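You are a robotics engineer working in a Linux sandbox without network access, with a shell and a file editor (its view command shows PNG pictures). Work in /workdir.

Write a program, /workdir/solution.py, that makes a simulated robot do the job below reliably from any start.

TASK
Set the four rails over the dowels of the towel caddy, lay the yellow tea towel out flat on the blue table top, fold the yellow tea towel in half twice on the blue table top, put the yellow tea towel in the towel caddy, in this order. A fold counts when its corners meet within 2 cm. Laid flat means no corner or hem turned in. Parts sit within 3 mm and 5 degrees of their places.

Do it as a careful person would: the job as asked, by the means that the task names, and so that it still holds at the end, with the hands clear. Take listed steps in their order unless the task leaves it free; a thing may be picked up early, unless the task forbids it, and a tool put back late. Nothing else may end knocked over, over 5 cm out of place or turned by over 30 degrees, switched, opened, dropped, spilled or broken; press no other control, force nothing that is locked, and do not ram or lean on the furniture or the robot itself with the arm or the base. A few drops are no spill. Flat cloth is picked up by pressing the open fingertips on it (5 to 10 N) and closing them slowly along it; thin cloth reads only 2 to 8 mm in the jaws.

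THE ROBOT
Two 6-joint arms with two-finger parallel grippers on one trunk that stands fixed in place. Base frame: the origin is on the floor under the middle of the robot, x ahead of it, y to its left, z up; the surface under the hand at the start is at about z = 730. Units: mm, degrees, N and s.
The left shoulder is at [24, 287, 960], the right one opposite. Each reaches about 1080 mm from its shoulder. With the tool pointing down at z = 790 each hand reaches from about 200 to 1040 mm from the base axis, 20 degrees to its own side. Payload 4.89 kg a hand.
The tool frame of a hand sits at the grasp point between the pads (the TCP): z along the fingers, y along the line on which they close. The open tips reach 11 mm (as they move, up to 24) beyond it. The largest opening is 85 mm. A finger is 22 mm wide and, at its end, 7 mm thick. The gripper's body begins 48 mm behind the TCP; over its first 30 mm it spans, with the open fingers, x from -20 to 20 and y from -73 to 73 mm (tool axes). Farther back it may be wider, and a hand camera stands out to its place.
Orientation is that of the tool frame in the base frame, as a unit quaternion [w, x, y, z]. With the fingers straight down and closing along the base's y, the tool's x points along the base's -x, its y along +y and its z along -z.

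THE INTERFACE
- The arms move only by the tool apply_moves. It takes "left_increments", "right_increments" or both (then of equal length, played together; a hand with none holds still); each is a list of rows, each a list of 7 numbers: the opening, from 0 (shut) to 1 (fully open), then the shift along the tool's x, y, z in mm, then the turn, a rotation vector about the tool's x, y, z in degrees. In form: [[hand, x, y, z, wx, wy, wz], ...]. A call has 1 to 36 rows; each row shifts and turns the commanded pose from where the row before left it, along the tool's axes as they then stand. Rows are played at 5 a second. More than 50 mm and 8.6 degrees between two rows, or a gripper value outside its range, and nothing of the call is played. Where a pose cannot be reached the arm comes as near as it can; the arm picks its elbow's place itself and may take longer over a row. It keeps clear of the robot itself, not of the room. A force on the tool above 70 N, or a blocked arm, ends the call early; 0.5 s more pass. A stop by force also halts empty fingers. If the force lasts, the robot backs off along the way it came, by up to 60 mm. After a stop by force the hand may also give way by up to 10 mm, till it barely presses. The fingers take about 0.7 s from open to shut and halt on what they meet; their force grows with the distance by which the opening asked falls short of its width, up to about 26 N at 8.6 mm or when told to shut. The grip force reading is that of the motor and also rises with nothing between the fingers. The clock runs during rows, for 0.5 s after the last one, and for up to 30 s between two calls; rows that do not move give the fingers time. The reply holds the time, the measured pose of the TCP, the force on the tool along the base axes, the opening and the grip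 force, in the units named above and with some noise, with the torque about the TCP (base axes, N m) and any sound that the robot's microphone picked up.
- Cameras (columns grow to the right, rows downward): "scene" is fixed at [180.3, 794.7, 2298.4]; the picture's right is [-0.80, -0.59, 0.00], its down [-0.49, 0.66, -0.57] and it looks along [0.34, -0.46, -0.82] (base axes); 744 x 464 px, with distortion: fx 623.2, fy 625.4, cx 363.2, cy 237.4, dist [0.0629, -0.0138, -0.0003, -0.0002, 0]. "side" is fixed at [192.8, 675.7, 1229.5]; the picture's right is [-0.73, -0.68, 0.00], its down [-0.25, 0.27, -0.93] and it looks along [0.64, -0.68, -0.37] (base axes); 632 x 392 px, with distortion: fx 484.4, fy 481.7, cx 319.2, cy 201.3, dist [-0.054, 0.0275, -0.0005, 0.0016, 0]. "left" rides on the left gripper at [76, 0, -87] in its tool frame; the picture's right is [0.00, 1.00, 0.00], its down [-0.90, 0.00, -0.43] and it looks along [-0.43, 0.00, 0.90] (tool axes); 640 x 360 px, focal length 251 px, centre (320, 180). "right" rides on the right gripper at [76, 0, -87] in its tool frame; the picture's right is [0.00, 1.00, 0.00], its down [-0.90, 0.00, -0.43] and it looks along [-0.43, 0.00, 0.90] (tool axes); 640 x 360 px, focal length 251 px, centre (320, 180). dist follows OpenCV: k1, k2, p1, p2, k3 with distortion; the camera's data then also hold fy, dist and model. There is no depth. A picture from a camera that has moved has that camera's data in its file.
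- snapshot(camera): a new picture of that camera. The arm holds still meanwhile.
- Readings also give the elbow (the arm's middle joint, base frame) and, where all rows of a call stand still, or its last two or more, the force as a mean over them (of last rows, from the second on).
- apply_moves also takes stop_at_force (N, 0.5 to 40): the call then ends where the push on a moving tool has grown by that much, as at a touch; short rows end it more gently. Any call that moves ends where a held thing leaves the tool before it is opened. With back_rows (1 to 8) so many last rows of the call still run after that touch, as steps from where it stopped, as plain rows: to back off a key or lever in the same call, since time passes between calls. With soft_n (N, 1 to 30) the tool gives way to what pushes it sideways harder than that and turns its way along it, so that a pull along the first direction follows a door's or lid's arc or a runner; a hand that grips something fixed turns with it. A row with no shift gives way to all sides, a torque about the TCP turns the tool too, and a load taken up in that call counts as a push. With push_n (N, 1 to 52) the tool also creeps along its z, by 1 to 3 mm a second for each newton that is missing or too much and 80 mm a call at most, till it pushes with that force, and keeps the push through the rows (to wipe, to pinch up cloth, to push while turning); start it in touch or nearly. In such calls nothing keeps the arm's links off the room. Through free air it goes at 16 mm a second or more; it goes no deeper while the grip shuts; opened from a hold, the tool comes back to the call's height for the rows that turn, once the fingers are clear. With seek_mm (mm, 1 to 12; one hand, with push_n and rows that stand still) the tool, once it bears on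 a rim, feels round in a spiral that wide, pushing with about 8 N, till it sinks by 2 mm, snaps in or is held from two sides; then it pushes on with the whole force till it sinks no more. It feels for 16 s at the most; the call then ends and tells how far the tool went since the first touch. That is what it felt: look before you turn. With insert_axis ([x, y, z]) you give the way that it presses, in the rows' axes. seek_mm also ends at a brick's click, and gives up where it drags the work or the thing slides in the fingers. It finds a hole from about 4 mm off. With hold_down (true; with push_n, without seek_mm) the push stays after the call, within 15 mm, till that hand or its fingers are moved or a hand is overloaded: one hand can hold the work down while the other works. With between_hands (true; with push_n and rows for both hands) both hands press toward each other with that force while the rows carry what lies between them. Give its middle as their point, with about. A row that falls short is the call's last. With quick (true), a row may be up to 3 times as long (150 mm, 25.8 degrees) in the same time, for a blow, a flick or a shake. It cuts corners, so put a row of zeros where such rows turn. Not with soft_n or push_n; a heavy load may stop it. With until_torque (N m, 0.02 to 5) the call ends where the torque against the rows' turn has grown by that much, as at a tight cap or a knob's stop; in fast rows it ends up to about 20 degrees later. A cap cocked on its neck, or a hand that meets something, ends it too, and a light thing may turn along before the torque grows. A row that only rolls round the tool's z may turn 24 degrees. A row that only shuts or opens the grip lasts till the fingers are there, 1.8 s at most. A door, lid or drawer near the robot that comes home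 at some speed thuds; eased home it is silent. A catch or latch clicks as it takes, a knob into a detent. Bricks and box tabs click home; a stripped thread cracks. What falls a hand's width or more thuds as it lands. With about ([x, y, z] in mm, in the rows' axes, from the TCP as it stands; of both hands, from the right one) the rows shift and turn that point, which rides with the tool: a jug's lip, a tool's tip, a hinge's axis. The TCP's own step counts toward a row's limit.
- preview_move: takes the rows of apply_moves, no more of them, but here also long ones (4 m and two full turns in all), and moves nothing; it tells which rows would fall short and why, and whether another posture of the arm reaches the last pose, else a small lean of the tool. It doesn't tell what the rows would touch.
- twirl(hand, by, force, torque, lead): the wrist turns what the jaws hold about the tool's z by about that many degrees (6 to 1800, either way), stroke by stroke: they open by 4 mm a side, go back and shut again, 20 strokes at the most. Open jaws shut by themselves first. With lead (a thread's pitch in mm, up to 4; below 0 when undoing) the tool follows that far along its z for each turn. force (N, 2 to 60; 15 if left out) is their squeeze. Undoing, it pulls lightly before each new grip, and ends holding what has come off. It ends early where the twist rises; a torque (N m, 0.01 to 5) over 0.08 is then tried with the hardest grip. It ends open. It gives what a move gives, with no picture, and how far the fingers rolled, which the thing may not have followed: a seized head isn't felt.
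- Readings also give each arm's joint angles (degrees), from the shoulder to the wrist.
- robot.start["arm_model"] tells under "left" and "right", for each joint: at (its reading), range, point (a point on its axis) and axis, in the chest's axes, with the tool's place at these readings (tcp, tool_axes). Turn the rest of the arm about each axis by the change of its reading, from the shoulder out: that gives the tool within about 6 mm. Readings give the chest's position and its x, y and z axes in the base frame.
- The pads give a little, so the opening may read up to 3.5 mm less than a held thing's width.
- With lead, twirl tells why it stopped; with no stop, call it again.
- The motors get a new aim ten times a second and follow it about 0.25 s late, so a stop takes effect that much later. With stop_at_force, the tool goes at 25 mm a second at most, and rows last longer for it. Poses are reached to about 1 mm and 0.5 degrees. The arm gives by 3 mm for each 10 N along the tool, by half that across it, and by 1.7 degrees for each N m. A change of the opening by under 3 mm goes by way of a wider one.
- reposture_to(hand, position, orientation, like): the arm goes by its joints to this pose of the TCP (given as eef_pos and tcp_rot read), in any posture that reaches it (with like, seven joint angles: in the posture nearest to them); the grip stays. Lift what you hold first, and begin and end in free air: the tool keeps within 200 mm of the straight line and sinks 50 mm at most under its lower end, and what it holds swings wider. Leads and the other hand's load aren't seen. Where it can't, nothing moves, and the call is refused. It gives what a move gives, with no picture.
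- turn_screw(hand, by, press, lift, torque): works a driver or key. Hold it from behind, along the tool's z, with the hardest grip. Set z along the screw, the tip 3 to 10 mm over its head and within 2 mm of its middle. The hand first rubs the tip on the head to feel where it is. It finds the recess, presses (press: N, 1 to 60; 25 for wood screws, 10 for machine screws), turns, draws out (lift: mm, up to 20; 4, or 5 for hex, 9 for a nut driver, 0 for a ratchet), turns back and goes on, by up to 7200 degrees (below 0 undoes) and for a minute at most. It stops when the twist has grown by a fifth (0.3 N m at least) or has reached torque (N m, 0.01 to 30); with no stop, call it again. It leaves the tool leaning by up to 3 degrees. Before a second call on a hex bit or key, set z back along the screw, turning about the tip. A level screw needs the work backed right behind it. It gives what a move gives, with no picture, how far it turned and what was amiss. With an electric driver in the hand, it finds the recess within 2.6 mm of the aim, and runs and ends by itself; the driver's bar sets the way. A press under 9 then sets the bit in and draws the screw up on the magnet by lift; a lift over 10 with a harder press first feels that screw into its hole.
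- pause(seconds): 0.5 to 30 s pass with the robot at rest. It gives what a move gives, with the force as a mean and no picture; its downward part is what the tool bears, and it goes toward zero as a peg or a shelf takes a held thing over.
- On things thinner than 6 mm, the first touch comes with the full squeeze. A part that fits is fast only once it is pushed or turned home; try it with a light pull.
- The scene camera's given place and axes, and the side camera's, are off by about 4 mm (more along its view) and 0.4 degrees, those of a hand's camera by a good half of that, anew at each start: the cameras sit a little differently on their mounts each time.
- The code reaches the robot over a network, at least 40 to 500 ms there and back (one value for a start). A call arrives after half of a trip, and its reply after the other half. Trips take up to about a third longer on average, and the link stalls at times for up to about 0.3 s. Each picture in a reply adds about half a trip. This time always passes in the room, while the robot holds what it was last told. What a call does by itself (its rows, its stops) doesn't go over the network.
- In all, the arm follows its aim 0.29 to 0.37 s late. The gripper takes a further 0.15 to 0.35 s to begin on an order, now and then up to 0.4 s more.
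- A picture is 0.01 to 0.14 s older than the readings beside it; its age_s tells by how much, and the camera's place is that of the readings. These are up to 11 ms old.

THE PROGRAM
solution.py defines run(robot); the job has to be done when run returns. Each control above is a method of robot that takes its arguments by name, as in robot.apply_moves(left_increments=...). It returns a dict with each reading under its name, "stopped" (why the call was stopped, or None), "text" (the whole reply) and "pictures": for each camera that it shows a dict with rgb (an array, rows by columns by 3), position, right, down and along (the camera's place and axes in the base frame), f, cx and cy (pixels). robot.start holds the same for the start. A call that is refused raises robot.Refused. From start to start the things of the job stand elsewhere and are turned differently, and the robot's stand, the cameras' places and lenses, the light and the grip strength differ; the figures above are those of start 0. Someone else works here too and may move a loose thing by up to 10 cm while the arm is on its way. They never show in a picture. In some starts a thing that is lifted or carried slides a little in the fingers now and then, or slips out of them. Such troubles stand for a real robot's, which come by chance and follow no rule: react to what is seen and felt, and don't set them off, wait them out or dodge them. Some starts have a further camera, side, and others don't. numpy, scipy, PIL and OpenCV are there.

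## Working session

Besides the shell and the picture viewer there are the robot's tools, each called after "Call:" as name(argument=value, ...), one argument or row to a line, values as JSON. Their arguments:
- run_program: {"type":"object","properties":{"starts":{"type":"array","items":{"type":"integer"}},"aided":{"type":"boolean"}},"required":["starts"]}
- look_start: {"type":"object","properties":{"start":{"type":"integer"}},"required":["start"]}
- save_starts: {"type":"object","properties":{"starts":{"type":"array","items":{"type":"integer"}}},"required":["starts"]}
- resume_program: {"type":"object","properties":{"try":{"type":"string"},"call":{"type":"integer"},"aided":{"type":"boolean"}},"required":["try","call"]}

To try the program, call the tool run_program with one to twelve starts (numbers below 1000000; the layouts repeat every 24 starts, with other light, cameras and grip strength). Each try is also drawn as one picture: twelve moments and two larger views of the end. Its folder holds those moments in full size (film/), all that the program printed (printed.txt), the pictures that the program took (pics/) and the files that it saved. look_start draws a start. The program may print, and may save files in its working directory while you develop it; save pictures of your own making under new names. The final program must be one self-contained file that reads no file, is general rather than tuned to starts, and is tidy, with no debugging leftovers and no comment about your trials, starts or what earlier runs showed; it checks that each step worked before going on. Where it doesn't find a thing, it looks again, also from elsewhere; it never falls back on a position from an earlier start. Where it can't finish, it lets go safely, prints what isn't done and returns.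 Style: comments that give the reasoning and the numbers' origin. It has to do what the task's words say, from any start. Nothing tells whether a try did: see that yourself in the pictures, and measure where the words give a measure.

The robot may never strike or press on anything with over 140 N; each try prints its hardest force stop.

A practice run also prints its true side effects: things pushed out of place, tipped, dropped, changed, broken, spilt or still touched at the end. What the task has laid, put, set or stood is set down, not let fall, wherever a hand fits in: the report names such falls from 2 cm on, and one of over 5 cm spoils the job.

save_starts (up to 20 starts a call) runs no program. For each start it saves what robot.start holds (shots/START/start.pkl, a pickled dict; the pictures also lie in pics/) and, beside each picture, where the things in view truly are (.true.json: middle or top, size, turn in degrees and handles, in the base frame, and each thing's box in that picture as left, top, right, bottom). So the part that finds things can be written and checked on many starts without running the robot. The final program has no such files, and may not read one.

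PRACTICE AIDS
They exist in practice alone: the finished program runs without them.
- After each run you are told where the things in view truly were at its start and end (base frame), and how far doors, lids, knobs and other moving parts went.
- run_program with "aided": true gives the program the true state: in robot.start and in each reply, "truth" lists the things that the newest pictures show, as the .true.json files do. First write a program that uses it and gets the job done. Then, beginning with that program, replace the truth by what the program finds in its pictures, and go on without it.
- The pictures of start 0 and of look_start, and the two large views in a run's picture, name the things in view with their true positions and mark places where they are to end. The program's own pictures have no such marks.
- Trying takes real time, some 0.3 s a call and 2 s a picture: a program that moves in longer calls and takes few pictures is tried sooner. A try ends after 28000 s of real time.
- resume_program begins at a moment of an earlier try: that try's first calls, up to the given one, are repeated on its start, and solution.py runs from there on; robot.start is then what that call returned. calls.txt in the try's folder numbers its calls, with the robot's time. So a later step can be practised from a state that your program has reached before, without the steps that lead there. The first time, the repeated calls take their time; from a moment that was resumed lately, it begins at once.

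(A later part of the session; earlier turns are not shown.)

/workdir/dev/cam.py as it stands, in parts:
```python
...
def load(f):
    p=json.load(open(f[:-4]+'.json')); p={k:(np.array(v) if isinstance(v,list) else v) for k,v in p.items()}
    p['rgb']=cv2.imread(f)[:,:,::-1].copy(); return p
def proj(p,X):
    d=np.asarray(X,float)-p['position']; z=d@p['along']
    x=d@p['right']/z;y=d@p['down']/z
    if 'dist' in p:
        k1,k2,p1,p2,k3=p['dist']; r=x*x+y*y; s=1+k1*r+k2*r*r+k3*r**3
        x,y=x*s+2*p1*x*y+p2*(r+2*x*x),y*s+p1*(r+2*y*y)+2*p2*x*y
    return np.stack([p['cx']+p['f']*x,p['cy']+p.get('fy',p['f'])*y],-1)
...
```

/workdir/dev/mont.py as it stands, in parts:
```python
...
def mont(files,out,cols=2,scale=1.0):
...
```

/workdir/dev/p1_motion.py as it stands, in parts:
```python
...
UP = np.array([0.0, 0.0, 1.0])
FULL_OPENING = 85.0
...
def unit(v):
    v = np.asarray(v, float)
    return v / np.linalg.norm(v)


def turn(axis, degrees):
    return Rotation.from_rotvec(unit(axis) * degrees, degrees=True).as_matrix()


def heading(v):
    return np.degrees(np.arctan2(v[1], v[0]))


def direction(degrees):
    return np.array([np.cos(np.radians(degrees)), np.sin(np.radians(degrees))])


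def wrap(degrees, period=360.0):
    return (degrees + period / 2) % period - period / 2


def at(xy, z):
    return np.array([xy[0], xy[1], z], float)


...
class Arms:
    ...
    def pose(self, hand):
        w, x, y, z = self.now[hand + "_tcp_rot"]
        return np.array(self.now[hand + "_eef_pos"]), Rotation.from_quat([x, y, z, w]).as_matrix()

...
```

```bash
cd /workdir && cat dev/xlib.py dev/cam.py dev/mont.py dev/last.sh; cat dev/ex12.py; ls runs/014_start1/pics; cat shots/0/pics/000_right.true.json | head -80
```

```text
import time
LOGS=[]
def LOG(*a): open("moves.log","a").write(" ".join(map(str,a))+"\n")
Z=730
def things(a,name): return [t for t in a.now['truth'] if t['name']==name]
def snap(a,c):
    r=a.robot.snapshot(camera=c); a.now.update(r); return r['pictures'][c]
def tw(a,c='scene'):
    snap(a,c); t=things(a,'yellow tea towel')
    if not t: snap(a,'scene'); t=things(a,'yellow tea towel')
    t=t[0]; C=np.array(t['own_corners']); print('TOWEL',C.astype(int).tolist(),t['lies_open'],t['top_z'],[round(np.linalg.norm(C[i]-C[i-1])) for i in range(4)],'call',N[0]); return C
N=[0]
class Count:
    def __init__(s,r): s.r=r; s.start=r.start; s.Refused=r.Refused
    def __getattr__(s,k):
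        def f(**kw):
            N[0]+=1; return getattr(s.r,k)(**kw)
        return f
def pinch(a,spots,w=40,force=7,rows=3,lift=40):
    a.follow({h:[(at(p,840),R,w),(at(p,768),)] for h,(p,R) in spots.items()})
    for h,(p,R) in spots.items():
        a.go(h,at(p,735),step=6,stop_at_force=4,rest=0)
        a.follow({h:[(None,None,w*(1-i/rows)) for i in range(rows+1)]},push_n=force)
        a.go(h,a.aim[h][0]+[0,0,8])
    a.follow({h:[(a.aim[h][0]+[0,0,lift],)] for h in spots})
    print('PINCH',[a.width(h) for h in spots])
def drag(a,h,p,q,R=DOWN,force=4,w=0):
    R=a.lean(h,at(p,750),R)
    a.follow({h:[(at(p,840),R,w),(at(p,768),)]})
    a.go(h,at(p,735),step=6,stop_at_force=3,rest=0)
    a.go(h,at(q,a.aim[h][0][2]),step=10,push_n=force)
    a.go(h,a.aim[h][0]+[0,0,60])
def hem_pinch(a,h,E,v,bite,w,rise,force=7,rows=3,yaw=None,lift=30,end=None):
    """E hem point, v outward unit; inner finger `rise` higher than the outer."""
    u=np.array([v[1],-v[0]]); R0=facing(heading(u) if yaw is None else yaw)
    def RR(w): return turn([u[0],u[1],0],-np.degrees(np.arcsin(rise/(max(w,end or w0)+7))))@R0
    w0=w
    R=RR(w); P=at(E-v*(bite-w/2),0)-R[:,2]*20*[1,1,0]
    a.follow({h:[(at(P,820),R,w),(at(P,766),)]})
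    a.go(h,at(P,735),step=6,stop_at_force=4,rest=0)
    a.follow({h:[(None,None,w)]*2},push_n=force,rest=3)
    print('  touch z',a.pose(h)[0][2],'F',a.force(h),'torque',np.array(a.now[h+'_torque'])[:2]@u)
    a.follow({h:[(None,RR(w*(1-i/rows)),w*(1-i/rows)) for i in range(1,rows+1)]},push_n=force)
    z=a.pose(h)[0]; w1=a.width(h)
    a.go(h,a.aim[h][0]+[0,0,lift],R0)
    print('PINCH',(bite,w,rise,force),z,w1,a.width(h))
    return P[:2]
import json,cv2,numpy as np
def load(f):
    p=json.load(open(f[:-4]+'.json')); p={k:(np.array(v) if isinstance(v,list) else v) for k,v in p.items()}
    p['rgb']=cv2.imread(f)[:,:,::-1].copy(); return p
def proj(p,X):
    d=np.asarray(X,float)-p['position']; z=d@p['along']
    x=d@p['right']/z;y=d@p['down']/z
    if 'dist' in p:
        k1,k2,p1,p2,k3=p['dist']; r=x*x+y*y; s=1+k1*r+k2*r*r+k3*r**3
        x,y=x*s+2*p1*x*y+p2*(r+2*x*x),y*s+p1*(r+2*y*y)+2*p2*x*y
    return np.stack([p['cx']+p['f']*x,p['cy']+p.get('fy',p['f'])*y],-1)
def ortho(p,x0,x1,y0,y1,z,res=1.0):
    xs=np.arange(x1,x0,-res);ys=np.arange(y1,y0,-res)
    X,Y=np.meshgrid(xs,ys,indexing='ij')
    uv=proj(p,np.stack([X,Y,np.full_like(X,z)],-1)).astype(np.float32)
    return cv2.remap(p['rgb'],uv[...,0],uv[...,1],cv2.INTER_CUBIC)
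def back(p,u,v,z):
    d=p['along']+p['right']*(u-p['cx'])/p['f']+p['down']*(v-p['cy'])/p['f']
    return p['position']+d*(z-p['position'][2])/d[2]
import sys,cv2,numpy as np
def mont(files,out,cols=2,scale=1.0):
    ims=[cv2.imread(f) if isinstance(f,str) else f for f in files]
    ims=[cv2.resize(i,None,fx=scale,fy=scale,interpolation=cv2.INTER_CUBIC if scale>1 else cv2.INTER_AREA) for i in ims]
    H=max(i.shape[0] for i in ims);W=max(i.shape[1] for i in ims)
    rows=(len(ims)+cols-1)//cols
    M=np.zeros((rows*H,cols*W,3),np.uint8)
    for k,i in enumerate(ims):
        M[k//cols*H:k//cols*H+i.shape[0],k%cols*W:k%cols*W+i.shape[1]]=i
        if isinstance(files[k],str): cv2.putText(M,files[k].split('/')[-1][:-4],(k%cols*W+3,k//cols*H+14),0,0.5,(0,255,0),1)
    cv2.imwrite(out,M,[cv2.IMWRITE_JPEG_QUALITY,90])
if __name__=='__main__':
    mont(sys.argv[3:],'/tmp/m.jpg',int(sys.argv[1]),float(sys.argv[2]))
cd /workdir; date; d=$(ls -d runs/* | tail -1); echo $d; grep -E "TOWEL|PINCH" $d/printed.txt; python3 dev/mont.py ${2:-3} ${3:-0.8} $(ls $d/pics/*.png | tail -$1)
def look(a,h,xy,height,yaw=0):
    p=at(np.array(xy[:2])+direction(yaw)*(76-0.21*height),730+height-87)
    a.go(h,p,a.lean(h,p,facing(yaw)),85); return snap(a,h)
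def run(robot):
    a=Arms(Count(robot))
    a.follow({'right':[([760,-300,1140],DOWN,85)],'left':[([740,330,1140],DOWN,85)]})
    snap(a,'left'); snap(a,'right')
    c=np.array(things(a,'towel caddy')[0]['top'][:2]); rails=things(a,'caddy rail')
    a.go('left',[560,450,1050])
    look(a,'right',c,400,0); look(a,'right',c,290,-90); look(a,'right',c-[70,0],220,0); look(a,'right',c,290,90); look(a,'right',c,320,150)
    m=np.mean([r['centre'][:2] for r in rails],0)
    look(a,'right',m,360,0)
    r=rails[0]; yaw=wrap(r['yaw'],180); p=np.array(r['centre'][:2])
    look(a,'right',p,230,yaw)
    for tilt in (0,30):
        R=facing(yaw,tilt)
        a.follow({'right':[(at(p,830),R,28),(at(p,800),)]}); snap(a,'right')
        a.go('right',at(p,773),step=8,stop_at_force=6); a.go('right',opening=0); snap(a,'right'); print(a.width('right'),a.force('right'))
        a.go('right',at(p,840)); snap(a,'right')
        a.go('right',at(p,770),step=8,stop_at_force=4); a.go('right',opening=28); a.go('right',at(p,840))
    a.go('right',[560,-450,1000],DOWN)
    look(a,'left',c+[-30,80],330,0); look(a,'left',c+[-30,60],280,-80)
000_left.json
000_left.png
000_right.json
000_right.png
000_scene.json
000_scene.png
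000_side.json
000_side.png
002_left.json
002_left.png
003_right.json
003_right.png
007_right.json
007_right.png
010_right.json
010_right.png
012_right.json
012_right.png
015_right.json
015_right.png
017_right.json
017_right.png
020_right.json
020_right.png
022_right.json
022_right.png
024_right.json
024_right.png
028_right.json
028_right.png
031_right.json
031_right.png
037_right.json
037_right.png
041_right.json
041_right.png
043_right.json
043_right.png
051_left.json
051_left.png
054_left.json
054_left.png
{"time_s": 0.0, "things": [{"name": "caddy rail", "centre": [716.0, -274.0, 750.0], "size": [220.0, 16.0, 40.0], "yaw": -1.0, "tilt": 0, "foot_top_z": [730.0, 770.0], "box": [321, 139, 335, 261]}, {"name": "caddy rail", "centre": [779.0, -322.0, 750.0], "size": [220.0, 16.0, 40.0], "yaw": -6.0, "tilt": 0, "foot_top_z": [730.0, 770.0], "box": [291, 175, 310, 286]}, {"name": "caddy rail", "centre": [769.0, -376.0, 750.0], "size": [220.0, 16.0, 40.0], "yaw": -2.0, "tilt": 0, "foot_top_z": [730.0, 770.0], "box": [259, 169, 278, 282]}, {"name": "caddy rail", "centre": [830.0, -499.0, 750.0], "size": [220.0, 16.0, 40.0], "yaw": -11.0, "tilt": 0, "foot_top_z": [730.0, 770.0], "box": [198, 201, 217, 304]}, {"name": "yellow tea towel", "centre": [858.0, 268.0, 754.0], "corners": [[846.0, 154.0, 737.0], [965.0, 277.0, 731.0], [854.0, 392.0, 746.0], [746.0, 282.0, 743.0]], "top_z": 797.0, "own_corners": [[905.0, 352.0, 733.0], [953.0, 243.0, 733.0], [889.0, 237.0, 793.0], [831.0, 342.0, 754.0]], "lies_open": 0.21, "box": [536, 217, 640, 309]}, {"name": "blue table top", "top": [860.0, 10.0, 730.0], "size": [1260.0, 530.0], "yaw": -90.0}, {"name": "towel caddy", "top": [785.0, -125.0, 742.0], "size": [216.0, 284.0], "yaw": -90.0}, {"name": "towel caddy", "centre": [785.0, -125.0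, 743.0], "size": [248.0, 316.0, 26.0], "yaw": -90.0, "tilt": 0, "foot_top_z": [730.0, 756.0], "box": [336, 152, 497, 298]}]}
```

```bash
cd /workdir && python3 dev/mont.py 3 0.9 $(ls runs/014_start1/pics/0{02,03,07,10,12,15,17,20,22,24,28,31}_*.png); cat runs/014_start1/pics/007_right.json; ls runs/014_start1; cat runs/014_start1/printed.txt | head -30
```

```text
{"position": [700.9, -21.9, 1128.3], "right": [-0.0064, 1.0, -0.0035], "down": [0.9031, 0.0074, 0.4292], "along": [0.4292, -0.0004, -0.9031], "f": 250.8, "cx": 320.0, "cy": 180.0, "age_s": 0.09}calls.txt
film
film.png
moves.log
pics
printed.txt
solution.py
16.0 [ 0.2 -0.4  1.5]
15.8 [ 0.2 -1.2  0. ]
```

View /tmp/m.jpg

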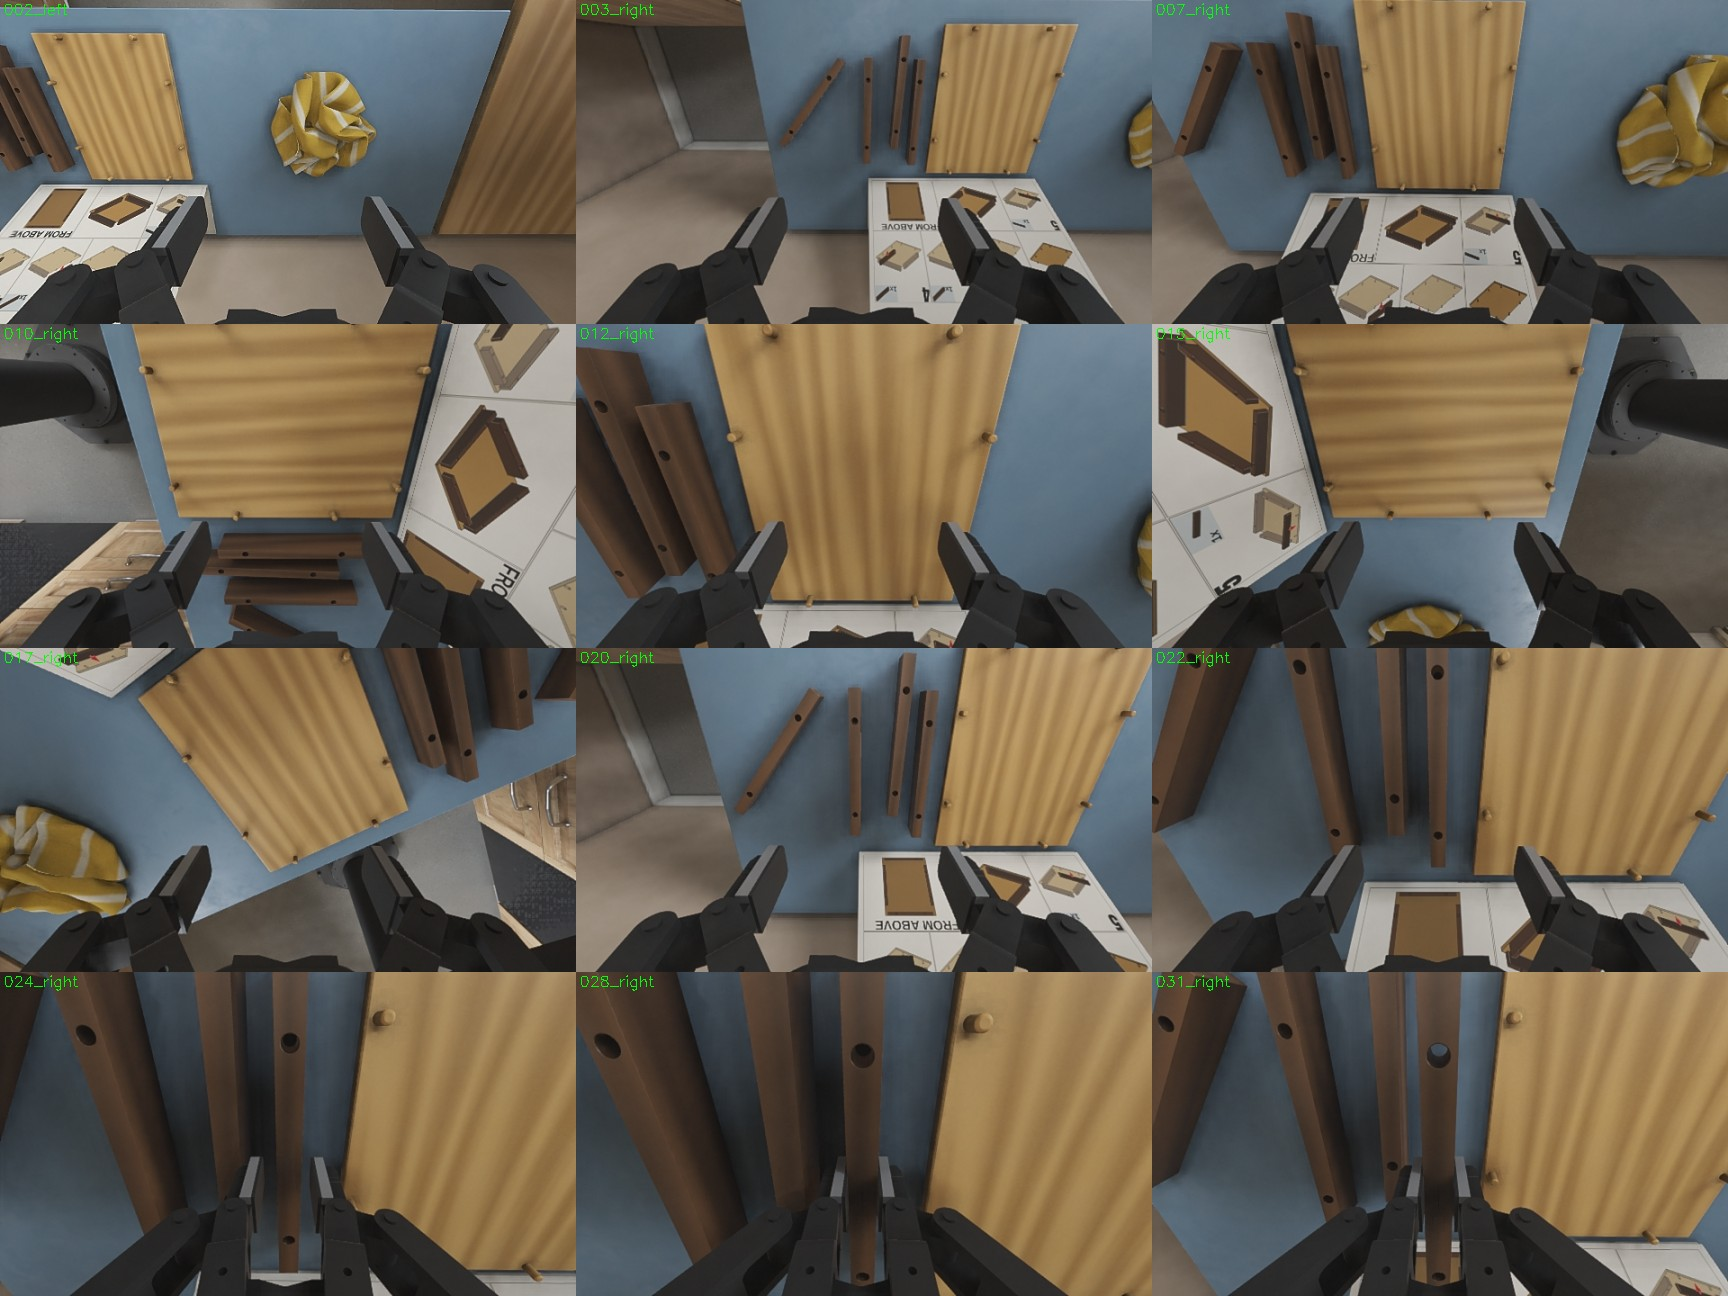

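```bash
cd /workdir && cat > /tmp/col.py <<'E'
import sys,json,glob; sys.path.insert(0,'dev')
from cam import *
def med(p,P):
    uv=proj(p,P); ok=(uv[:,0]>2)&(uv[:,0]<637)&(uv[:,1]>2)&(uv[:,1]<200)
    if ok.sum()<5: return None
    uv=uv[ok].astype(int); return cv2.GaussianBlur(p['rgb'],(0,0),1)[uv[:,1],uv[:,0]].astype(float)
rng=np.random.default_rng(0)
for s in range(24):
  for cam in ('left','right'):
    p=load(f'shots/{s}/pics/000_{cam}.png'); T=json.load(open(f'shots/{s}/pics/000_{cam}.true.json'))['things']
    im=cv2.GaussianBlur(p['rgb'],(0,0),1).astype(float)+4
    L=np.log(im); rg=L[...,0]-L[...,1]; gb=L[...,1]-L[...,2]
    rb=(rg+gb)[:200]; blue=rb<np.percentile(rb,15)+0.12
    t=np.median(im[:200][blue],0)
    out=[s,cam,t.astype(int)]
    def st(n,P):
        c=med(p,P)
        if c is None: return
        c=np.log((c+4)/t); out.append(n+' %.2f %.2f L%.2f'%(np.median(c[:,0]-c[:,1]),np.median(c[:,1]-c[:,2]),np.median(c[:,1])))
    for th in T:
        if th['name']=='towel caddy' and 'centre' in th: st('wood',np.array(th['centre'])+rng.uniform(-1,1,(300,3))*[140,100,0])
        if th['name']=='yellow tea towel': st('towel',np.array(th['centre'])+rng.uniform(-1,1,(300,3))*[50,50,0])
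    R=[np.array(th['centre'])+[0,0,20]+np.linspace(-50,50,20)[:,None]*[np.cos(np.radians(th['yaw'])),np.sin(np.radians(th['yaw'])),0] for th in T if th['name']=='caddy rail']
    if R: st('rail',np.vstack(R))
    print(*out)
E
python3 /tmp/col.py
```

```text
0 left [ 90 105 105] wood 0.41 0.60 L0.12
0 right [104 121 129] wood 0.39 0.59 L0.15 rail 0.43 0.34 L-0.64
1 left [ 98 120 137] wood 0.43 0.60 L0.06
1 right [100 122 138] wood 0.43 0.59 L0.06
2 left [ 97 118 135] wood 0.41 0.59 L0.12
2 right [ 90 110 124] wood 0.41 0.59 L0.11 rail 0.44 0.35 L-0.77
3 left [ 99 111 119] towel 0.38 0.86 L-0.06 wood 0.41 0.60 L0.08
3 right [81 91 99] wood 0.39 0.58 L0.23 rail 0.41 0.35 L-0.60
4 left [ 97 115 129] towel 0.38 0.83 L-0.04 wood 0.41 0.60 L0.02
4 right [ 96 115 130] wood 0.41 0.58 L0.10
5 left [ 79  97 113] wood 0.45 0.60 L0.01
5 right [ 83 104 120] wood 0.44 0.57 L0.07 rail 0.48 0.42 L-0.50
6 left [ 97 119 134] towel 0.39 0.86 L-0.03
6 right [ 94 109 119] rail 0.43 0.35 L-0.57
7 left [ 89 103 112] wood 0.42 0.61 L0.24
7 right [ 98 113 117]
8 left [101 118 125] wood 0.37 0.57 L0.22
8 right [114 132 138] wood 0.39 0.59 L0.10 rail 0.44 0.35 L-0.66
9 left [ 99 115 122] towel 0.40 0.84 L-0.33 wood 0.42 0.56 L-0.04
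9 right [ 99 113 118] wood 0.43 0.56 L0.09
10 left [76 86 91] wood 0.39 0.54 L0.09
10 right [ 76  96 108] wood 0.43 0.53 L0.14
11 left [111 127 139] towel 0.36 0.85 L0.12
11 right [99 99 97]
12 left [ 87 101 107] towel 0.42 0.81 L-0.35 wood 0.41 0.59 L0.13
12 right [ 86  96 104] wood 0.41 0.59 L0.19
13 left [ 93 114 125] rail 0.50 0.39 L-0.59
13 right [106 112 142]
14 left [ 90 108 120] towel 0.40 0.80 L-0.06 wood 0.44 0.57 L0.07 rail 0.42 0.33 L-0.60
14 right [ 90 110 124] wood 0.42 0.56 L0.10 rail 0.45 0.37 L-0.50
15 left [ 91 104 113]
15 right [89 87 82]
16 left [ 86 101 105] wood 0.40 0.59 L0.17
16 right [106 124 131] wood 0.39 0.59 L0.21 rail 0.41 0.34 L-0.56
17 left [134 157 166] towel 0.33 0.95 L-0.01 wood 0.36 0.59 L0.02 rail 0.41 0.31 L-0.88
17 right [116 136 143] wood 0.37 0.58 L0.18 rail 0.45 0.35 L-0.71
18 left [ 96 123 144]
18 right [ 59  79 129]
19 left [ 91 103 107] wood 0.38 0.58 L0.32
19 right [ 97 118 129] wood 0.41 0.59 L0.15 rail 0.44 0.34 L-0.82
20 left [111 135 147] wood 0.39 0.60 L0.06
20 right [ 92 107 111] wood 0.38 0.59 L0.31 rail 0.46 0.36 L-0.48
21 left [ 90 101 106] towel 0.37 0.91 L0.11 wood 0.35 0.60 L0.44
21 right [103 120 128] wood 0.37 0.60 L0.34 rail 0.45 0.38 L-0.69
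22 left [ 85  99 108] towel 0.35 0.64 L0.11 wood 0.41 0.59 L0.18
22 right [82 91 98] wood 0.41 0.59 L0.24 rail 0.44 0.40 L-0.35
23 left [ 86 108 126] wood 0.43 0.60 L0.05
23 right [ 94 121 140] wood 0.45 0.57 L0.02
```

```bash
cd /workdir && cat > dev/p2_vision.py <<'E'


# ---------------------------------------------------------------- seeing

TABLE = 730.0                          # height of the table top, as the task gives it
# Sizes of the things, in mm. The dowels stand 140 apart, half a rail's thickness inside each edge.
BOARD = np.array([316.0, 248.0])
BOARD_TOP = TABLE + 12
DOWEL_LENGTH = 14.0
RAIL_LENGTH, RAIL_THICK, RAIL_HEIGHT = 220.0, 16.0, 40.0
HOLE_PITCH = 140.0
TOWEL = np.array([500.0, 350.0])


def rotation2(degrees):
    return turn(UP, degrees)[:2, :2]


def across(v):
    return np.array([-v[1], v[0]])


class View:
    """One picture of a hand camera, with its geometry and its colours."""

    def __init__(self, picture, mount=np.zeros(6), table_colour=None, opening=FULL_OPENING):
        self.picture = picture
        self.rgb = np.asarray(picture["rgb"]).astype(np.float32)
        self.f, self.centre = picture["f"], np.array([picture["cx"], picture["cy"]]) - 0.5
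        self.remount(mount)
        # The own fingers reach up to row 215; wide open, they leave a window between them.
        self.clear = np.zeros(self.rgb.shape[:2], np.float32)
        self.clear[1:200, 1:-1] = 1
        if opening > 80:
            self.clear[200:330, 245:395] = 1
        # Colours are log ratios to the table's blue, which cancels each camera's cast and gain.
        soft = cv2.GaussianBlur(self.rgb, (0, 0), 0.8) + 4
        self.table_colour = self.bluest(soft) if table_colour is None else table_colour
        red, self.light, blue = np.moveaxis(np.log(soft / self.table_colour), 2, 0)
        self.redness, self.yellowness = red - self.light, self.light - blue

    def remount(self, mount):
        """Apply a correction (shift in mm, turn in degrees, camera axes) to the camera's given place."""
        axes = np.array([self.picture[k] for k in ("right", "down", "along")], float).T
        self.position = np.array(self.picture["position"], float) + axes @ mount[:3]
        self.axes = axes @ Rotation.from_rotvec(mount[3:], degrees=True).as_matrix()

    def bluest(self, soft):
        colours = soft[:200].reshape(-1, 3)
        warmth = np.log(colours[:, 0] / colours[:, 2])
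        return np.median(colours[warmth < np.percentile(warmth, 12) + 0.1], axis=0)

    def pixel(self, xy, z):
        xy = np.asarray(xy, float)
        points = np.concatenate([xy, np.broadcast_to(z, xy.shape[:-1])[..., None]], axis=-1)
        d = (points - self.position) @ self.axes
        return self.centre + self.f * d[..., :2] / np.maximum(d[..., 2:], 1e-3)

    def ray(self, uv):
        uv = (np.asarray(uv, float) - self.centre) / self.f
        return np.concatenate([uv, np.ones(uv.shape[:-1] + (1,))], axis=-1) @ self.axes.T

    def ground(self, uv, z):
        d = self.ray(uv)
        return self.position[:2] + d[..., :2] * (z - self.position[2]) / d[..., 2:]

    def read(self, image, xy, z):
        """An image's values where the points (xy, z) appear; zero outside the picture."""
        uv = self.pixel(xy, z)
        return ndimage.map_coordinates(image.astype(np.float32), [uv[..., 1], uv[..., 0]], order=1)

    def sees(self, xy, z):
        return self.read(self.clear, xy, z) > 0.99

    # Against the table the board measures (redness 0.4, yellowness 0.6), a rail (0.45, 0.35)
    # at half the brightness, and the towel's yellow (0.4, 0.85).
    def wood(self):
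        return (self.redness > 0.27) & (self.yellowness > 0.47) & (self.yellowness < 0.72) & (self.light > -0.45)

    def brown(self):
        return (self.redness > 0.28) & (self.yellowness > 0.15) & (self.yellowness < 0.52) & (self.light < -0.1)

    def yellow(self):
        return self.yellowness > 0.72


def grid(low, high, cell):
    """World xy of the cells of a plan view; rows run along x and columns along y."""
    return np.stack(np.meshgrid(*(np.arange(a, b, cell) for a, b in zip(low, high)), indexing="ij"), axis=-1)


def spot_board(view):
    """Rough (x, y, yaw) of the caddy: the wooden patch that has the board's size. None if there is none."""
    plan = grid([520, -800], [1200, 800], 3.0)
    wood = (view.read(view.wood(), plan, BOARD_TOP) > 0.5) & view.sees(plan, BOARD_TOP)
    labels, count = ndimage.label(ndimage.binary_opening(ndimage.binary_closing(wood), iterations=3))
    best, least = None, 60.0
    for k in range(1, count + 1):
        centre, size, angle = cv2.minAreaRect(plan[labels == k].astype(np.float32))
        misfit = np.abs(np.sort(size)[::-1] - BOARD).sum()
        if misfit < least:
            best, least = np.array([*centre, wrap(angle + 90 * (size[0] < size[1]), 180)]), misfit
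    return best


def board_edges(view, pose, search):
    """Pixels on the outline of the board's top within `search` mm of `pose`, and each one's side."""
    pixels, sides = [], []
    steps = np.arange(-search - 3, search + 3.1, 0.25)
    for side in range(4):
        out = direction(pose[2] + 90 * side)
        half, span = BOARD[side % 2] / 2, BOARD[1 - side % 2] / 2
        along = np.arange(5 - span, span - 4, 3.0)
        along = along[np.abs(np.abs(along) - HOLE_PITCH / 2) > 9]
        lines = pose[:2] + along[:, None, None] * across(out) + (half + steps)[:, None] * out
        # Red falls off from the bright top both to the table and to the board's own side face.
        red = view.read(view.rgb[..., 0], lines, BOARD_TOP)
        pixel_mm = np.linalg.norm(at(pose[:2] + half * out, BOARD_TOP) - view.position) / view.f
        fall = -ndimage.gaussian_filter1d(red, 2.5 * pixel_mm, axis=1, order=1)
        wood = view.read(view.wood(), lines, BOARD_TOP)
        for line, drop, on_board, seen in zip(lines, fall, wood, view.sees(lines, BOARD_TOP)):
            k = 12 + np.argmax(drop[12:-12])
            peak = np.clip(drop[k - 12:k + 13] - drop[k] / 2, 0, None)
            if seen[k - 12:k + 13].all() and on_board[k - 12] > 0.5 and drop[k] * pixel_mm > 1.5:
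                pixels.append(view.pixel(peak @ line[k - 12:k + 13] / peak.sum(), BOARD_TOP))
                sides.append(side)
    return np.reshape(pixels, (-1, 2)), np.array(sides, int)


def edge_misfit(view, pose, pixels, sides):
    """How far outside the board's outline at `pose` the edge pixels lie, in pixels."""
    points = view.ground(pixels, BOARD_TOP)
    out = direction(pose[2] + 90 * sides).T
    distance = np.hypot(np.linalg.norm(points - view.position[:2], axis=1), view.position[2] - BOARD_TOP)
    return (((points - pose[:2]) * out).sum(1) - BOARD[sides % 2] / 2) * view.f / distance


def fit_board(views, pose, mount, free_mount):
    """Fit the board's pose, and if asked the camera's mount, to its outline in these views."""
    x = np.r_[pose, mount, 0.0]
    # The task puts a hand camera's error at some 2.5 mm and 0.25 degrees; the last unknown is
    # the fraction of a pixel by which blur moves every edge outward.
    slack = np.r_[np.full(3, 2.5), np.full(3, 0.25), 0.3]
    free = np.r_[np.ones(3), np.full(6, free_mount), 1].astype(bool)
    for search in (14, 5, 3):
        edges = [board_edges(v, x[:3], search) for v in views]

        def misfit(values):
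            x[free] = values
            for v in views:
                v.remount(x[3:9])
            errors = [edge_misfit(v, x[:3], *e) - x[9] for v, e in zip(views, edges)]
            return np.concatenate(errors + [0.3 * x[3:] / slack * free[3:]])

        fit = optimize.least_squares(misfit, x[free], loss="soft_l1" if search > 5 else "cauchy", f_scale=0.3)
        good = np.abs(misfit(fit.x)[:-7]) < 0.7
    sides = np.concatenate([e[1] for e in edges])[good]
    support = min(np.sum(sides % 2 == 0), np.sum(sides % 2 == 1))
    FITINFO[:]=[support,good.mean(),np.std(misfit(fit.x)[:-7][good]),x[9]]
    return (x[:3], x[3:9]) if support >= 12 else (None, mount)
FITINFO=[]
E
cat > /tmp/t1.py <<'E'
import sys,json,glob,time; sys.path.insert(0,'dev')
from cam import load
exec(open('dev/p1_motion.py').read()); exec(open('dev/p2_vision.py').read())
np.set_printoptions(precision=2,suppress=True,linewidth=150)
for s in (1,4,7,11,14,17,20,22):
    fs=sorted(glob.glob(f'runs/014_start{s}/pics/*.png'))[4:]
    tr=[t for t in json.load(open(f'shots/{s}/pics/000_scene.true.json'))['things'] if t['name']=='towel caddy']
    sv=View(load(fs[1])); tc=sv.table_colour
    p0=spot_board(sv)
    V=[View(load(f),table_colour=tc) for f in fs[1:8]]
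    t=time.time(); p,m=fit_board(V,p0,np.zeros(6),True)
    print(s,p0,p,m,np.array(FITINFO),round(time.time()-t,2))
    for f in fs[1:9]:
        q,_=fit_board([View(load(f),m,tc)],p,m,False); print('    ',None if q is None else q-p,np.array(FITINFO))
E
python3 /tmp/t1.py
```

```text
1 [788.5 -27.5   0. ] [785.05 -24.59   0.03] [ 0.59 -0.52 -4.86  0.12  0.03 -0.26] [377.     1.     0.14  -0.25] 0.65
     [-0.49 -0.22  0.02] [12.    1.    0.07 -0.25]
     [-0.05  0.04 -0.  ] [61.    1.    0.09 -0.22]
     [-0.01 -0.01  0.03] [54.    0.99  0.09 -0.2 ]
     [ 0.22 -0.08  0.01] [48.    1.    0.09 -0.42]
     None [ 0. nan nan  0.]
     [ 0.1   0.01 -0.03] [41.    1.    0.1  -0.26]
     None [ 0.    1.    0.09 -0.32]
     [-0.24 -0.01 -0.06] [13.    1.    0.15 -0.42]
4 [ 785.5 -123.5    0. ] [ 785.34 -125.04   -0.17] [ 1.15 -0.44  3.01  0.13 -0.13  0.17] [301.     1.     0.11  -0.12] 0.6
     None [ 0.    1.    0.08 -0.  ]
     [0.2  0.14 0.  ] [31.    1.    0.08 -0.16]
     [-0.08  0.09  0.05] [46.    1.    0.07 -0.04]
     [-0.02 -0.03 -0.02] [45.    1.    0.07 -0.11]
     None [ 7.    0.99  0.07 -0.04]
     [ 0.26 -0.08  0.05] [20.    1.    0.08 -0.24]
     [-0.16 -0.13  0.04] [67.    1.    0.07 -0.21]
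     None [ 9.    1.    0.12 -0.19]
7 [ 788.5 -126.5    0. ] [ 785.02 -125.64    0.  ] [-0.16  0.65 -0.92  0.19  0.04  0.03] [472.     1.     0.14  -0.25] 0.68
     [-0.08  0.27 -0.01] [130.     1.     0.13  -0.18]
     [-0.04 -0.1  -0.03] [62.    1.    0.07 -0.27]
     [0.08 0.19 0.02] [50.    0.99  0.09 -0.2 ]
     [ 0.55 -0.06 -0.  ] [37.    1.    0.09 -0.37]
     [-0.11  0.04 -0.03] [31.    0.99  0.11 -0.24]
     [0.15 0.06 0.01] [24.    1.    0.11 -0.27]
     None [ 0.    0.95  0.12 -0.37]
     [ 0.28  0.34 -0.02] [12.    1.    0.13 -0.34]
11 [ 787. -224.    0.] [ 784.39 -224.66   -0.06] [-1.78 -1.39 -3.78  0.04  0.08  0.14] [234.     1.     0.17  -0.18] 0.56
     [-0.14  0.05  0.1 ] [48.    1.    0.14 -0.11]
     None [ 6.    1.    0.11 -0.11]
     [-0.06  0.05  0.04] [40.    1.    0.09 -0.05]
     [0.14 0.01 0.02] [12.    1.    0.09 -0.3 ]
     None [11.    1.    0.12 -0.11]
     [ 0.46  0.01 -0.  ] [16.    1.    0.11 -0.27]
     None [ 0. nan nan  0.]
     None [ 0. nan nan -0.]
14 [779.5 -78.5   0. ] [784.46 -75.67  -0.22] [ 1.03  4.55  2.75 -0.01  0.08  0.35] [267.     1.     0.14  -0.24] 0.64
     None [ 0. nan nan -0.]
     [ 0.14 -0.04  0.02] [22.    1.    0.07 -0.24]
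     [-0.06  0.01  0.01] [37.    1.    0.07 -0.18]
     [ 0.21 -0.   -0.02] [35.    1.    0.07 -0.45]
     None [ 0. nan nan  0.]
     [ 0.03 -0.07  0.  ] [18.    1.    0.09 -0.25]
     None [ 0.    1.    0.07 -0.23]
     [ 1.65  0.4  -0.38] [13.    0.97  0.24 -0.38]
17 [ 787. -128.    0.] [ 785.11 -124.98   -0.01] [ 2.25 -0.8   2.85  0.13  0.09 -0.08] [363.     1.     0.15  -0.25] 0.66
     [-0.17 -0.3  -0.01] [82.    1.    0.1  -0.19]
     [-0.19  0.24 -0.  ] [67.    1.    0.1  -0.22]
     [-0.04  0.06 -0.01] [44.    0.99  0.09 -0.24]
     [ 0.58 -0.11 -0.03] [36.    1.    0.07 -0.32]
     None [ 3.    1.    0.07 -0.24]
     [-0.05 -0.03 -0.  ] [20.    1.    0.09 -0.27]
     None [ 0. nan nan -0.]
     None [ 0. nan nan  0.]
20 [ 782.5 -227.     0. ] [ 785.2  -224.92   -0.03] [ 1.67  2.8  -3.9  -0.1  -0.06  0.1 ] [494.     1.     0.14  -0.22] 0.64
     [-0.03  0.01 -0.03] [118.     1.     0.09  -0.16]
     [0.08 0.05 0.  ] [67.    1.    0.1  -0.15]
     [-0.11  0.07 -0.01] [54.    0.99  0.09 -0.2 ]
     [0.04 0.01 0.03] [48.    1.    0.08 -0.28]
     [ 0.07  0.14 -0.01] [49.    1.    0.1  -0.25]
     [ 0.03 -0.13  0.02] [37.    1.    0.12 -0.28]
     None [ 0. nan nan -0.]
     None [ 0. nan nan -0.]
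22 [784. -26.   0.] [785.16 -25.18  -0.07] [ 0.87  1.43 -4.01  0.03 -0.26  0.2 ] [428.     1.     0.14  -0.23] 0.62
     [-0.14  0.21 -0.  ] [100.     1.     0.1   -0.14]
     [ 0.18 -0.27 -0.03] [28.    1.    0.08 -0.23]
     [0.12 0.2  0.01] [47.    1.    0.12 -0.23]
     None [ 4.    1.    0.06 -0.26]
     [-0.19 -0.07 -0.01] [23.    1.    0.08 -0.22]
     [0.23 0.1  0.03] [22.   1.   0.1 -0.3]
     None [ 0. nan nan -0.]
     None [10.    1.    0.14 -0.29]<string>:159: RuntimeWarning: Mean of empty slice.
numpy/_core/_methods.py:144: RuntimeWarning: invalid value encountered in scalar divide
  ret = ret.dtype.type(ret / rcount)
numpy/_core/_methods.py:222: RuntimeWarning: Degrees of freedom <= 0 for slice
  ret = _var(a, axis=axis, dtype=dtype, out=out, ddof=ddof,
numpy/_core/_methods.py:180: RuntimeWarning: invalid value encountered in divide
  arrmean = um.true_divide(arrmean, div, out=arrmean,
numpy/_core/_methods.py:214: RuntimeWarning: invalid value encountered in scalar divide
  ret = ret.dtype.type(ret / rcount)
```

```bash
cd /workdir && cat > /tmp/t2.py <<'E'
import sys,json,glob,time; sys.path.insert(0,'dev')
from cam import load
from mont import mont
exec(open('dev/p1_motion.py').read()); exec(open('dev/p2_vision.py').read())
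np.set_printoptions(precision=2,suppress=True,linewidth=150)
ims=[]
for s in (14,11):
    fs=sorted(glob.glob(f'runs/014_start{s}/pics/*.png'))[4:]
    sv=View(load(fs[1])); tc=sv.table_colour
    p0=spot_board(sv)
    V=[View(load(f),table_colour=tc) for f in fs[1:8]]
    p,m=fit_board(V,p0,np.zeros(6),True)
    for v in (V[0],V[2],V[4]):
        im=v.rgb[:,:,::-1].astype(np.uint8).copy()
        im[v.wood()]//=2; 
        for u in board_edges(v,p,3)[0]: cv2.circle(im,tuple(np.round(u).astype(int)),1,(0,255,0),-1)
        ims.append(im)
mont(ims,'/tmp/m.jpg',3,0.9)
E
python3 /tmp/t2.py
```

```text
(no output)
```

View /tmp/m.jpg

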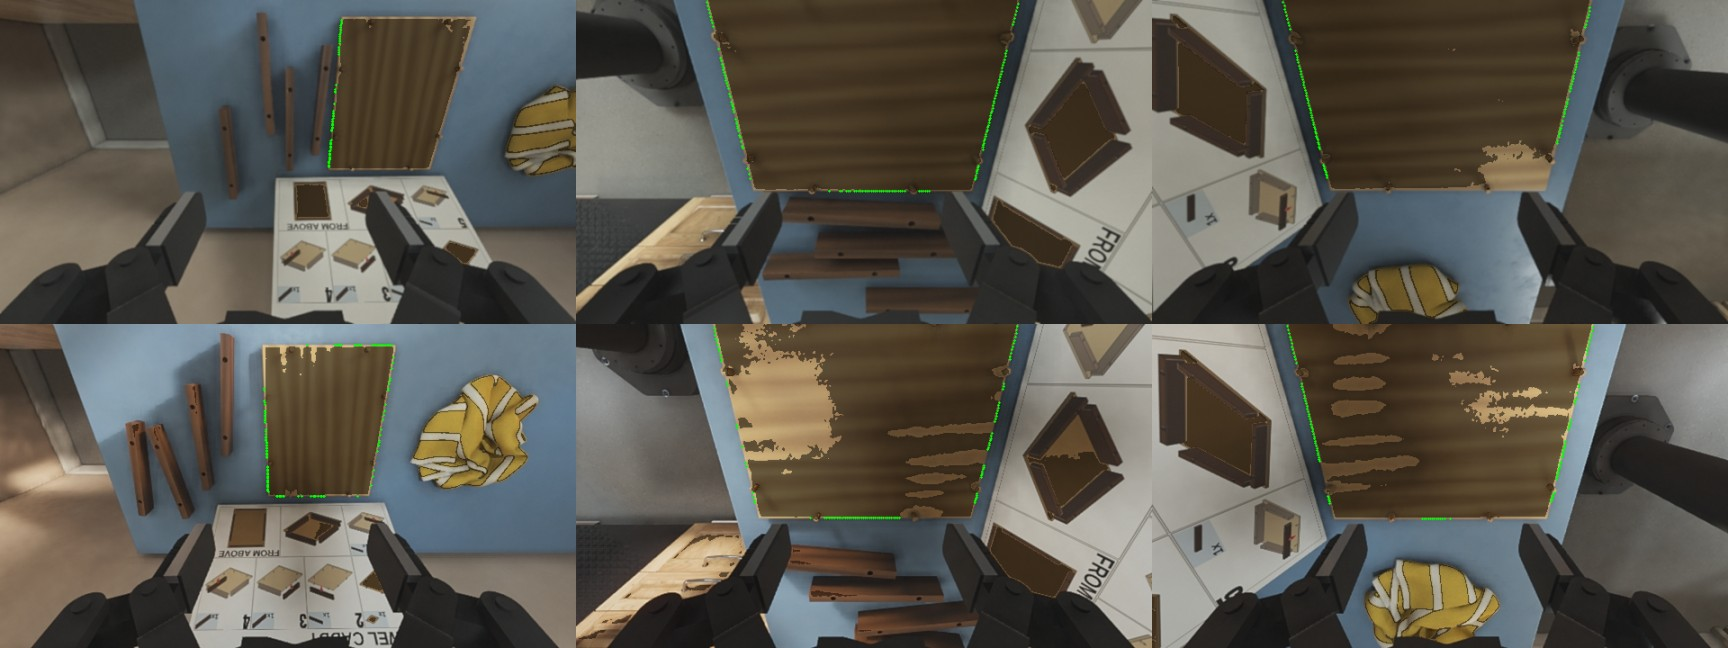

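```bash
cd /workdir && python3 - <<'E'
s=open('dev/p2_vision.py').read()
a=s.index('    # Against the table the board'); b=s.index('def grid(')
s=s[:a]+'''    # Against the table the board measures redness 0.4 and yellowness 0.6, a rail 0.45 and 0.35,
    # the towel 0.4 and 0.85. Glare and shade move these by some 0.15.
    def warm(self):
        return np.clip((self.redness + self.yellowness - 0.35) / 0.4, 0, 1)

    def yellow(self):
        return self.yellowness > 0.72


'''+s[b:]
a=s.index('def spot_board'); b=s.index('def board_edges')
s=s[:a]+'''def spot_board(view):
    """Rough (x, y, yaw) of the caddy: a warm patch of the board's size with a cool rim. None if there is none."""
    plan = grid([500, -800], [1200, 800], 4.0)
    warm = (view.read(view.warm(), plan, BOARD_TOP) - 0.5) * view.sees(plan, BOARD_TOP)
    cells = grid([-240, -240], [241, 241], 4.0)
    best, highest = None, 0.45
    for yaw in range(-90, 90, 3):
        outside = (np.abs(cells @ rotation2(yaw)) - BOARD / 2).max(-1)
        inner, rim = outside < 0, (outside > 0) & (outside < 16)
        score = cv2.filter2D(warm, -1, inner / inner.sum() - rim / rim.sum(), borderType=cv2.BORDER_CONSTANT)
        if score.max() > highest:
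            best, highest = np.r_[plan.reshape(-1, 2)[score.argmax()], yaw], score.max()
    FITINFO[:]=[highest]
    return best


'''+s[b:]
s=s.replace('''        wood = view.read(view.wood(), lines, BOARD_TOP)
''','''        wood = view.read(view.warm(), lines - 2 * pixel_mm * out, BOARD_TOP)
''')
s=s.replace('FITINFO=[]\n','''

def find_holes(view, z, low, high):
    """Middles and contrasts of the dark round spots, of a rail hole's size, on the plane at height z."""
    plan = grid(low, high, 1.0)
    light = view.read(np.log(view.rgb[..., 0] + 6), plan, z)
    xx, yy, xy = (9 * ndimage.gaussian_filter(light, 3.0, order=o) for o in ((2, 0), (0, 2), (1, 1)))
    # The smaller curvature is large in a pit only, not in the dark gap between two rails.
    pit = (xx + yy) / 2 - np.hypot((xx - yy) / 2, xy)
    pit *= ndimage.binary_erosion(view.sees(plan, z), iterations=5)
    holes = []
    for i, j in np.argwhere((pit == ndimage.maximum_filter(pit, 9)) & (pit > 0.04)):
        near = np.s_[i - 4:i + 5, j - 4:j + 5]
        weight = np.clip(pit[near] - pit[i, j] / 2, 0, None)
        holes.append((np.tensordot(weight, plan[near], 2) / weight.sum(), pit[i, j]))
    return holes


def find_rails(view, z=TABLE + RAIL_HEIGHT, low=(560, -800), high=(1120, 600)):
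    """(middle, yaw) of the rails whose tops are at z: two holes at the right pitch, joined by wood."""
    holes = find_holes(view, z, low, high)
    pairs = []
    for (i, (a, first)), (j, (b, second)) in itertools.combinations(enumerate(holes), 2):
        error = abs(np.linalg.norm(b - a) - HOLE_PITCH)
        if error > 4:
            continue
        along = unit(b - a)
        top = (a + b) / 2 + grid([-56, -4], [57, 5], 4.0) @ np.array([along, across(along)])
        rims = np.array([p + 7.5 * s * along for p in (a, b) for s in (-1, 1)])
        reddish = np.mean(view.read(view.redness, top, z) > 0.22)
        dark = np.median(view.read(view.light, top, z)) < 0 and np.median(view.read(view.yellowness, top, z)) < 0.55
        even = np.std(view.read(view.light, top, z))
        if reddish > 0.9 and dark and view.read(view.redness, rims, z).min() > 0.18:
            pairs.append((min(first, second) * (1 - error / 8) / (1 + 5 * even), i, j, (a + b) / 2, heading(along)))
    rails, used = [], set()
    for score, i, j, middle, yaw in sorted(pairs, key=lambda pair: -pair[0]):
        if not {i, j} & used:
            used |= {i, j}
            rails.append((middle, wrap(yaw, 180), score))
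    return rails
FITINFO=[]
''')
open('dev/p2_vision.py','w').write(s)
s=open('dev/p1_motion.py').read()
s='import itertools\n\n'+s
open('dev/p1_motion.py','w').write(s)
E
cat > /tmp/t1.py <<'E'
import sys,json,glob,time,warnings; sys.path.insert(0,'dev'); warnings.simplefilter('ignore')
from cam import load
exec(open('dev/p1_motion.py').read()); exec(open('dev/p2_vision.py').read())
np.set_printoptions(precision=2,suppress=True,linewidth=170)
for s in (1,4,7,11,14,17,20,22):
    fs=sorted(glob.glob(f'runs/014_start{s}/pics/*.png'))[4:]
    tr={tuple(t['centre'][:2]):t['yaw'] for f in glob.glob(f'shots/{s}/pics/*.true.json') for t in json.load(open(f))['things'] if t['name']=='caddy rail'}
    sv=View(load(fs[1])); tc=sv.table_colour
    t=time.time(); p0=spot_board(sv); sc=FITINFO[0]
    V=[View(load(f),table_colour=tc) for f in fs[1:8]]
    p,m=fit_board(V,p0,np.zeros(6),True)
    print(s,p0,round(sc,2),p,m,np.array(FITINFO),round(time.time()-t,2))
    for f in (fs[1],fs[7],fs[8]):
        t=time.time(); R=find_rails(View(load(f),m,tc)); o=[]
        for c,y,sc in R:
            k=min(tr,key=lambda k:np.linalg.norm(c-k)); o.append('(%.1f %.1f %.1f s%.2f)'%(*(c-k),wrap(y-tr[k],180),sc))
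        print('    ',*o,round(time.time()-t,2))
E
python3 /tmp/t1.py
```

```text
1 [788. -28.   0.] 0.98 [785.04 -24.57  -0.05] [ 0.87 -0.61 -5.    0.1  -0.03 -0.2 ] [560.     1.     0.14  -0.19] 0.92
     (-0.3 0.2 0.1 s0.21) (0.7 0.2 -0.2 s0.20) (0.2 0.3 -0.1 s0.19) (-0.3 0.8 0.3 s0.14) (222.4 -11.3 -23.7 s0.04) (225.1 -25.5 21.3 s0.03) (232.1 -14.2 -32.3 s0.02) 0.48
     (0.6 0.6 -0.3 s0.23) (-0.3 0.4 0.3 s0.22) (0.1 0.9 0.1 s0.20) (-0.3 1.5 0.4 s0.19) (223.5 -2.7 -15.5 s0.04) (223.9 -43.5 6.0 s0.03) 0.37
     (0.5 0.3 -0.0 s0.17) 0.35
4 [ 784. -124.    0.] 0.94 [ 785.28 -125.05   -0.17] [ 1.03 -0.46  3.03  0.13 -0.11  0.18] [615.     1.     0.14  -0.1 ] 1.45
     (-0.1 -0.4 -0.3 s0.12) (-0.2 -0.6 -0.0 s0.11) (-0.4 -1.1 -0.4 s0.09) (0.5 0.2 -0.0 s0.08) (246.2 70.4 24.3 s0.03) 0.47
     (0.5 -0.1 -0.1 s0.14) (0.8 0.4 -0.1 s0.14) (0.2 -0.8 -0.3 s0.12) (0.1 0.0 -0.2 s0.11) 0.27
     (1.3 0.2 -0.0 s0.11) 0.19
7 [ 788. -128.    0.] 0.97 [ 785.02 -125.65   -0.02] [-0.06  0.56 -0.96  0.19  0.02  0.04] [555.     1.     0.15  -0.24] 1.04
     (-0.3 -0.8 -0.3 s0.20) (0.0 -1.0 -0.0 s0.19) (-0.1 -1.0 0.2 s0.18) (0.2 0.1 -0.2 s0.15) (214.6 33.2 -35.9 s0.07) (224.2 34.2 25.1 s0.04) (232.4 43.3 -27.7 s0.01) (238.1 48.7 42.9 s0.01) 0.4
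     (-0.0 0.2 -0.3 s0.21) (0.2 -0.5 -0.0 s0.20) (0.4 -0.5 0.1 s0.15) (0.0 -0.5 -0.2 s0.14) 0.28
     (0.6 0.2 -0.2 s0.12) (1.1 0.7 1.2 s0.03) 0.26
11 [ 788. -224.    0.] 0.99 [ 784.44 -224.64   -0.12] [-1.79 -1.52 -3.83  0.02  0.08  0.19] [557.     1.     0.19  -0.13] 1.04
     (-1.0 -0.0 0.4 s0.14) (-1.4 -1.0 -0.7 s0.12) (-1.2 -0.1 0.1 s0.12) (146.4 176.2 -34.7 s0.05) (152.5 147.0 -1.3 s0.04) 0.34
     (-0.9 0.7 0.6 s0.16) (-0.5 0.8 0.2 s0.11) 0.32
     (-1.0 0.3 0.1 s0.16) (-0.8 -0.1 0.3 s0.12) 0.25
14 [780. -80.   0.] 0.97 [784.39 -75.6   -0.28] [ 1.3   4.47  2.54 -0.01  0.04  0.35] [548.     1.     0.16  -0.13] 1.16
     (-0.6 0.4 -0.1 s0.15) (-0.7 -0.0 -0.4 s0.12) (-1.0 -0.5 -0.5 s0.11) (-0.8 -0.8 -0.7 s0.11) (194.5 56.3 40.1 s0.04) (206.2 60.5 -17.3 s0.02) 0.36
     (-0.1 -0.6 -0.7 s0.17) (-0.2 -0.3 -0.2 s0.16) (-0.1 -0.1 -0.2 s0.15) (203.2 52.0 -22.0 s0.04) 0.34
     (0.0 0.0 -0.2 s0.15) (1.3 -0.6 -0.7 s0.04) 0.32
17 [ 788. -128.    0.] 0.96 [ 785.11 -124.97   -0.04] [ 2.26 -1.06  2.7   0.09  0.08 -0.05] [548.     1.     0.16  -0.21] 1.11
     (-0.3 -0.5 -0.6 s0.20) (-0.4 0.2 0.1 s0.16) (-0.4 -0.8 0.3 s0.15) (0.2 -0.1 -0.1 s0.13) 0.39
     (-0.2 0.3 0.4 s0.23) (-0.7 -0.5 0.4 s0.20) (0.5 0.3 -0.2 s0.15) 0.3
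     (0.4 0.7 0.0 s0.22) (-0.2 0.2 0.4 s0.19) (0.6 0.3 -0.7 s0.17) 0.3
20 [ 784. -228.    0.] 0.98 [ 785.19 -224.92   -0.05] [ 1.74  2.76 -3.96 -0.1  -0.07  0.11] [562.     1.     0.15  -0.19] 1.16
     (0.3 -0.1 0.2 s0.23) (0.3 -0.5 -0.3 s0.22) (0.2 -1.6 -0.2 s0.22) (-0.1 0.2 -0.2 s0.21) 0.52
     (0.7 0.1 0.3 s0.26) (0.3 0.5 -0.6 s0.22) (0.6 -0.7 -0.3 s0.15) 0.32
     (1.0 0.8 -0.4 s0.26) (2.0 0.0 -0.2 s0.19) 0.28
22 [784. -28.   0.] 0.99 [785.18 -25.21  -0.11] [ 0.95  1.35 -4.05  0.03 -0.28  0.22] [624.     1.     0.15  -0.22] 1.14
     (-0.5 1.0 -0.4 s0.20) (-0.4 -0.0 0.1 s0.17) (0.0 -0.0 0.2 s0.17) (0.0 0.2 0.0 s0.16) (229.3 0.6 -22.8 s0.03) (233.6 -7.9 28.2 s0.03) 0.34
     (-0.3 0.3 -0.6 s0.20) (0.4 0.0 0.1 s0.18) (0.1 -0.2 0.1 s0.17) (0.4 0.3 -0.2 s0.14) 0.3
     (0.6 -0.0 0.2 s0.13) (0.0 -0.3 0.3 s0.11) 0.28
```

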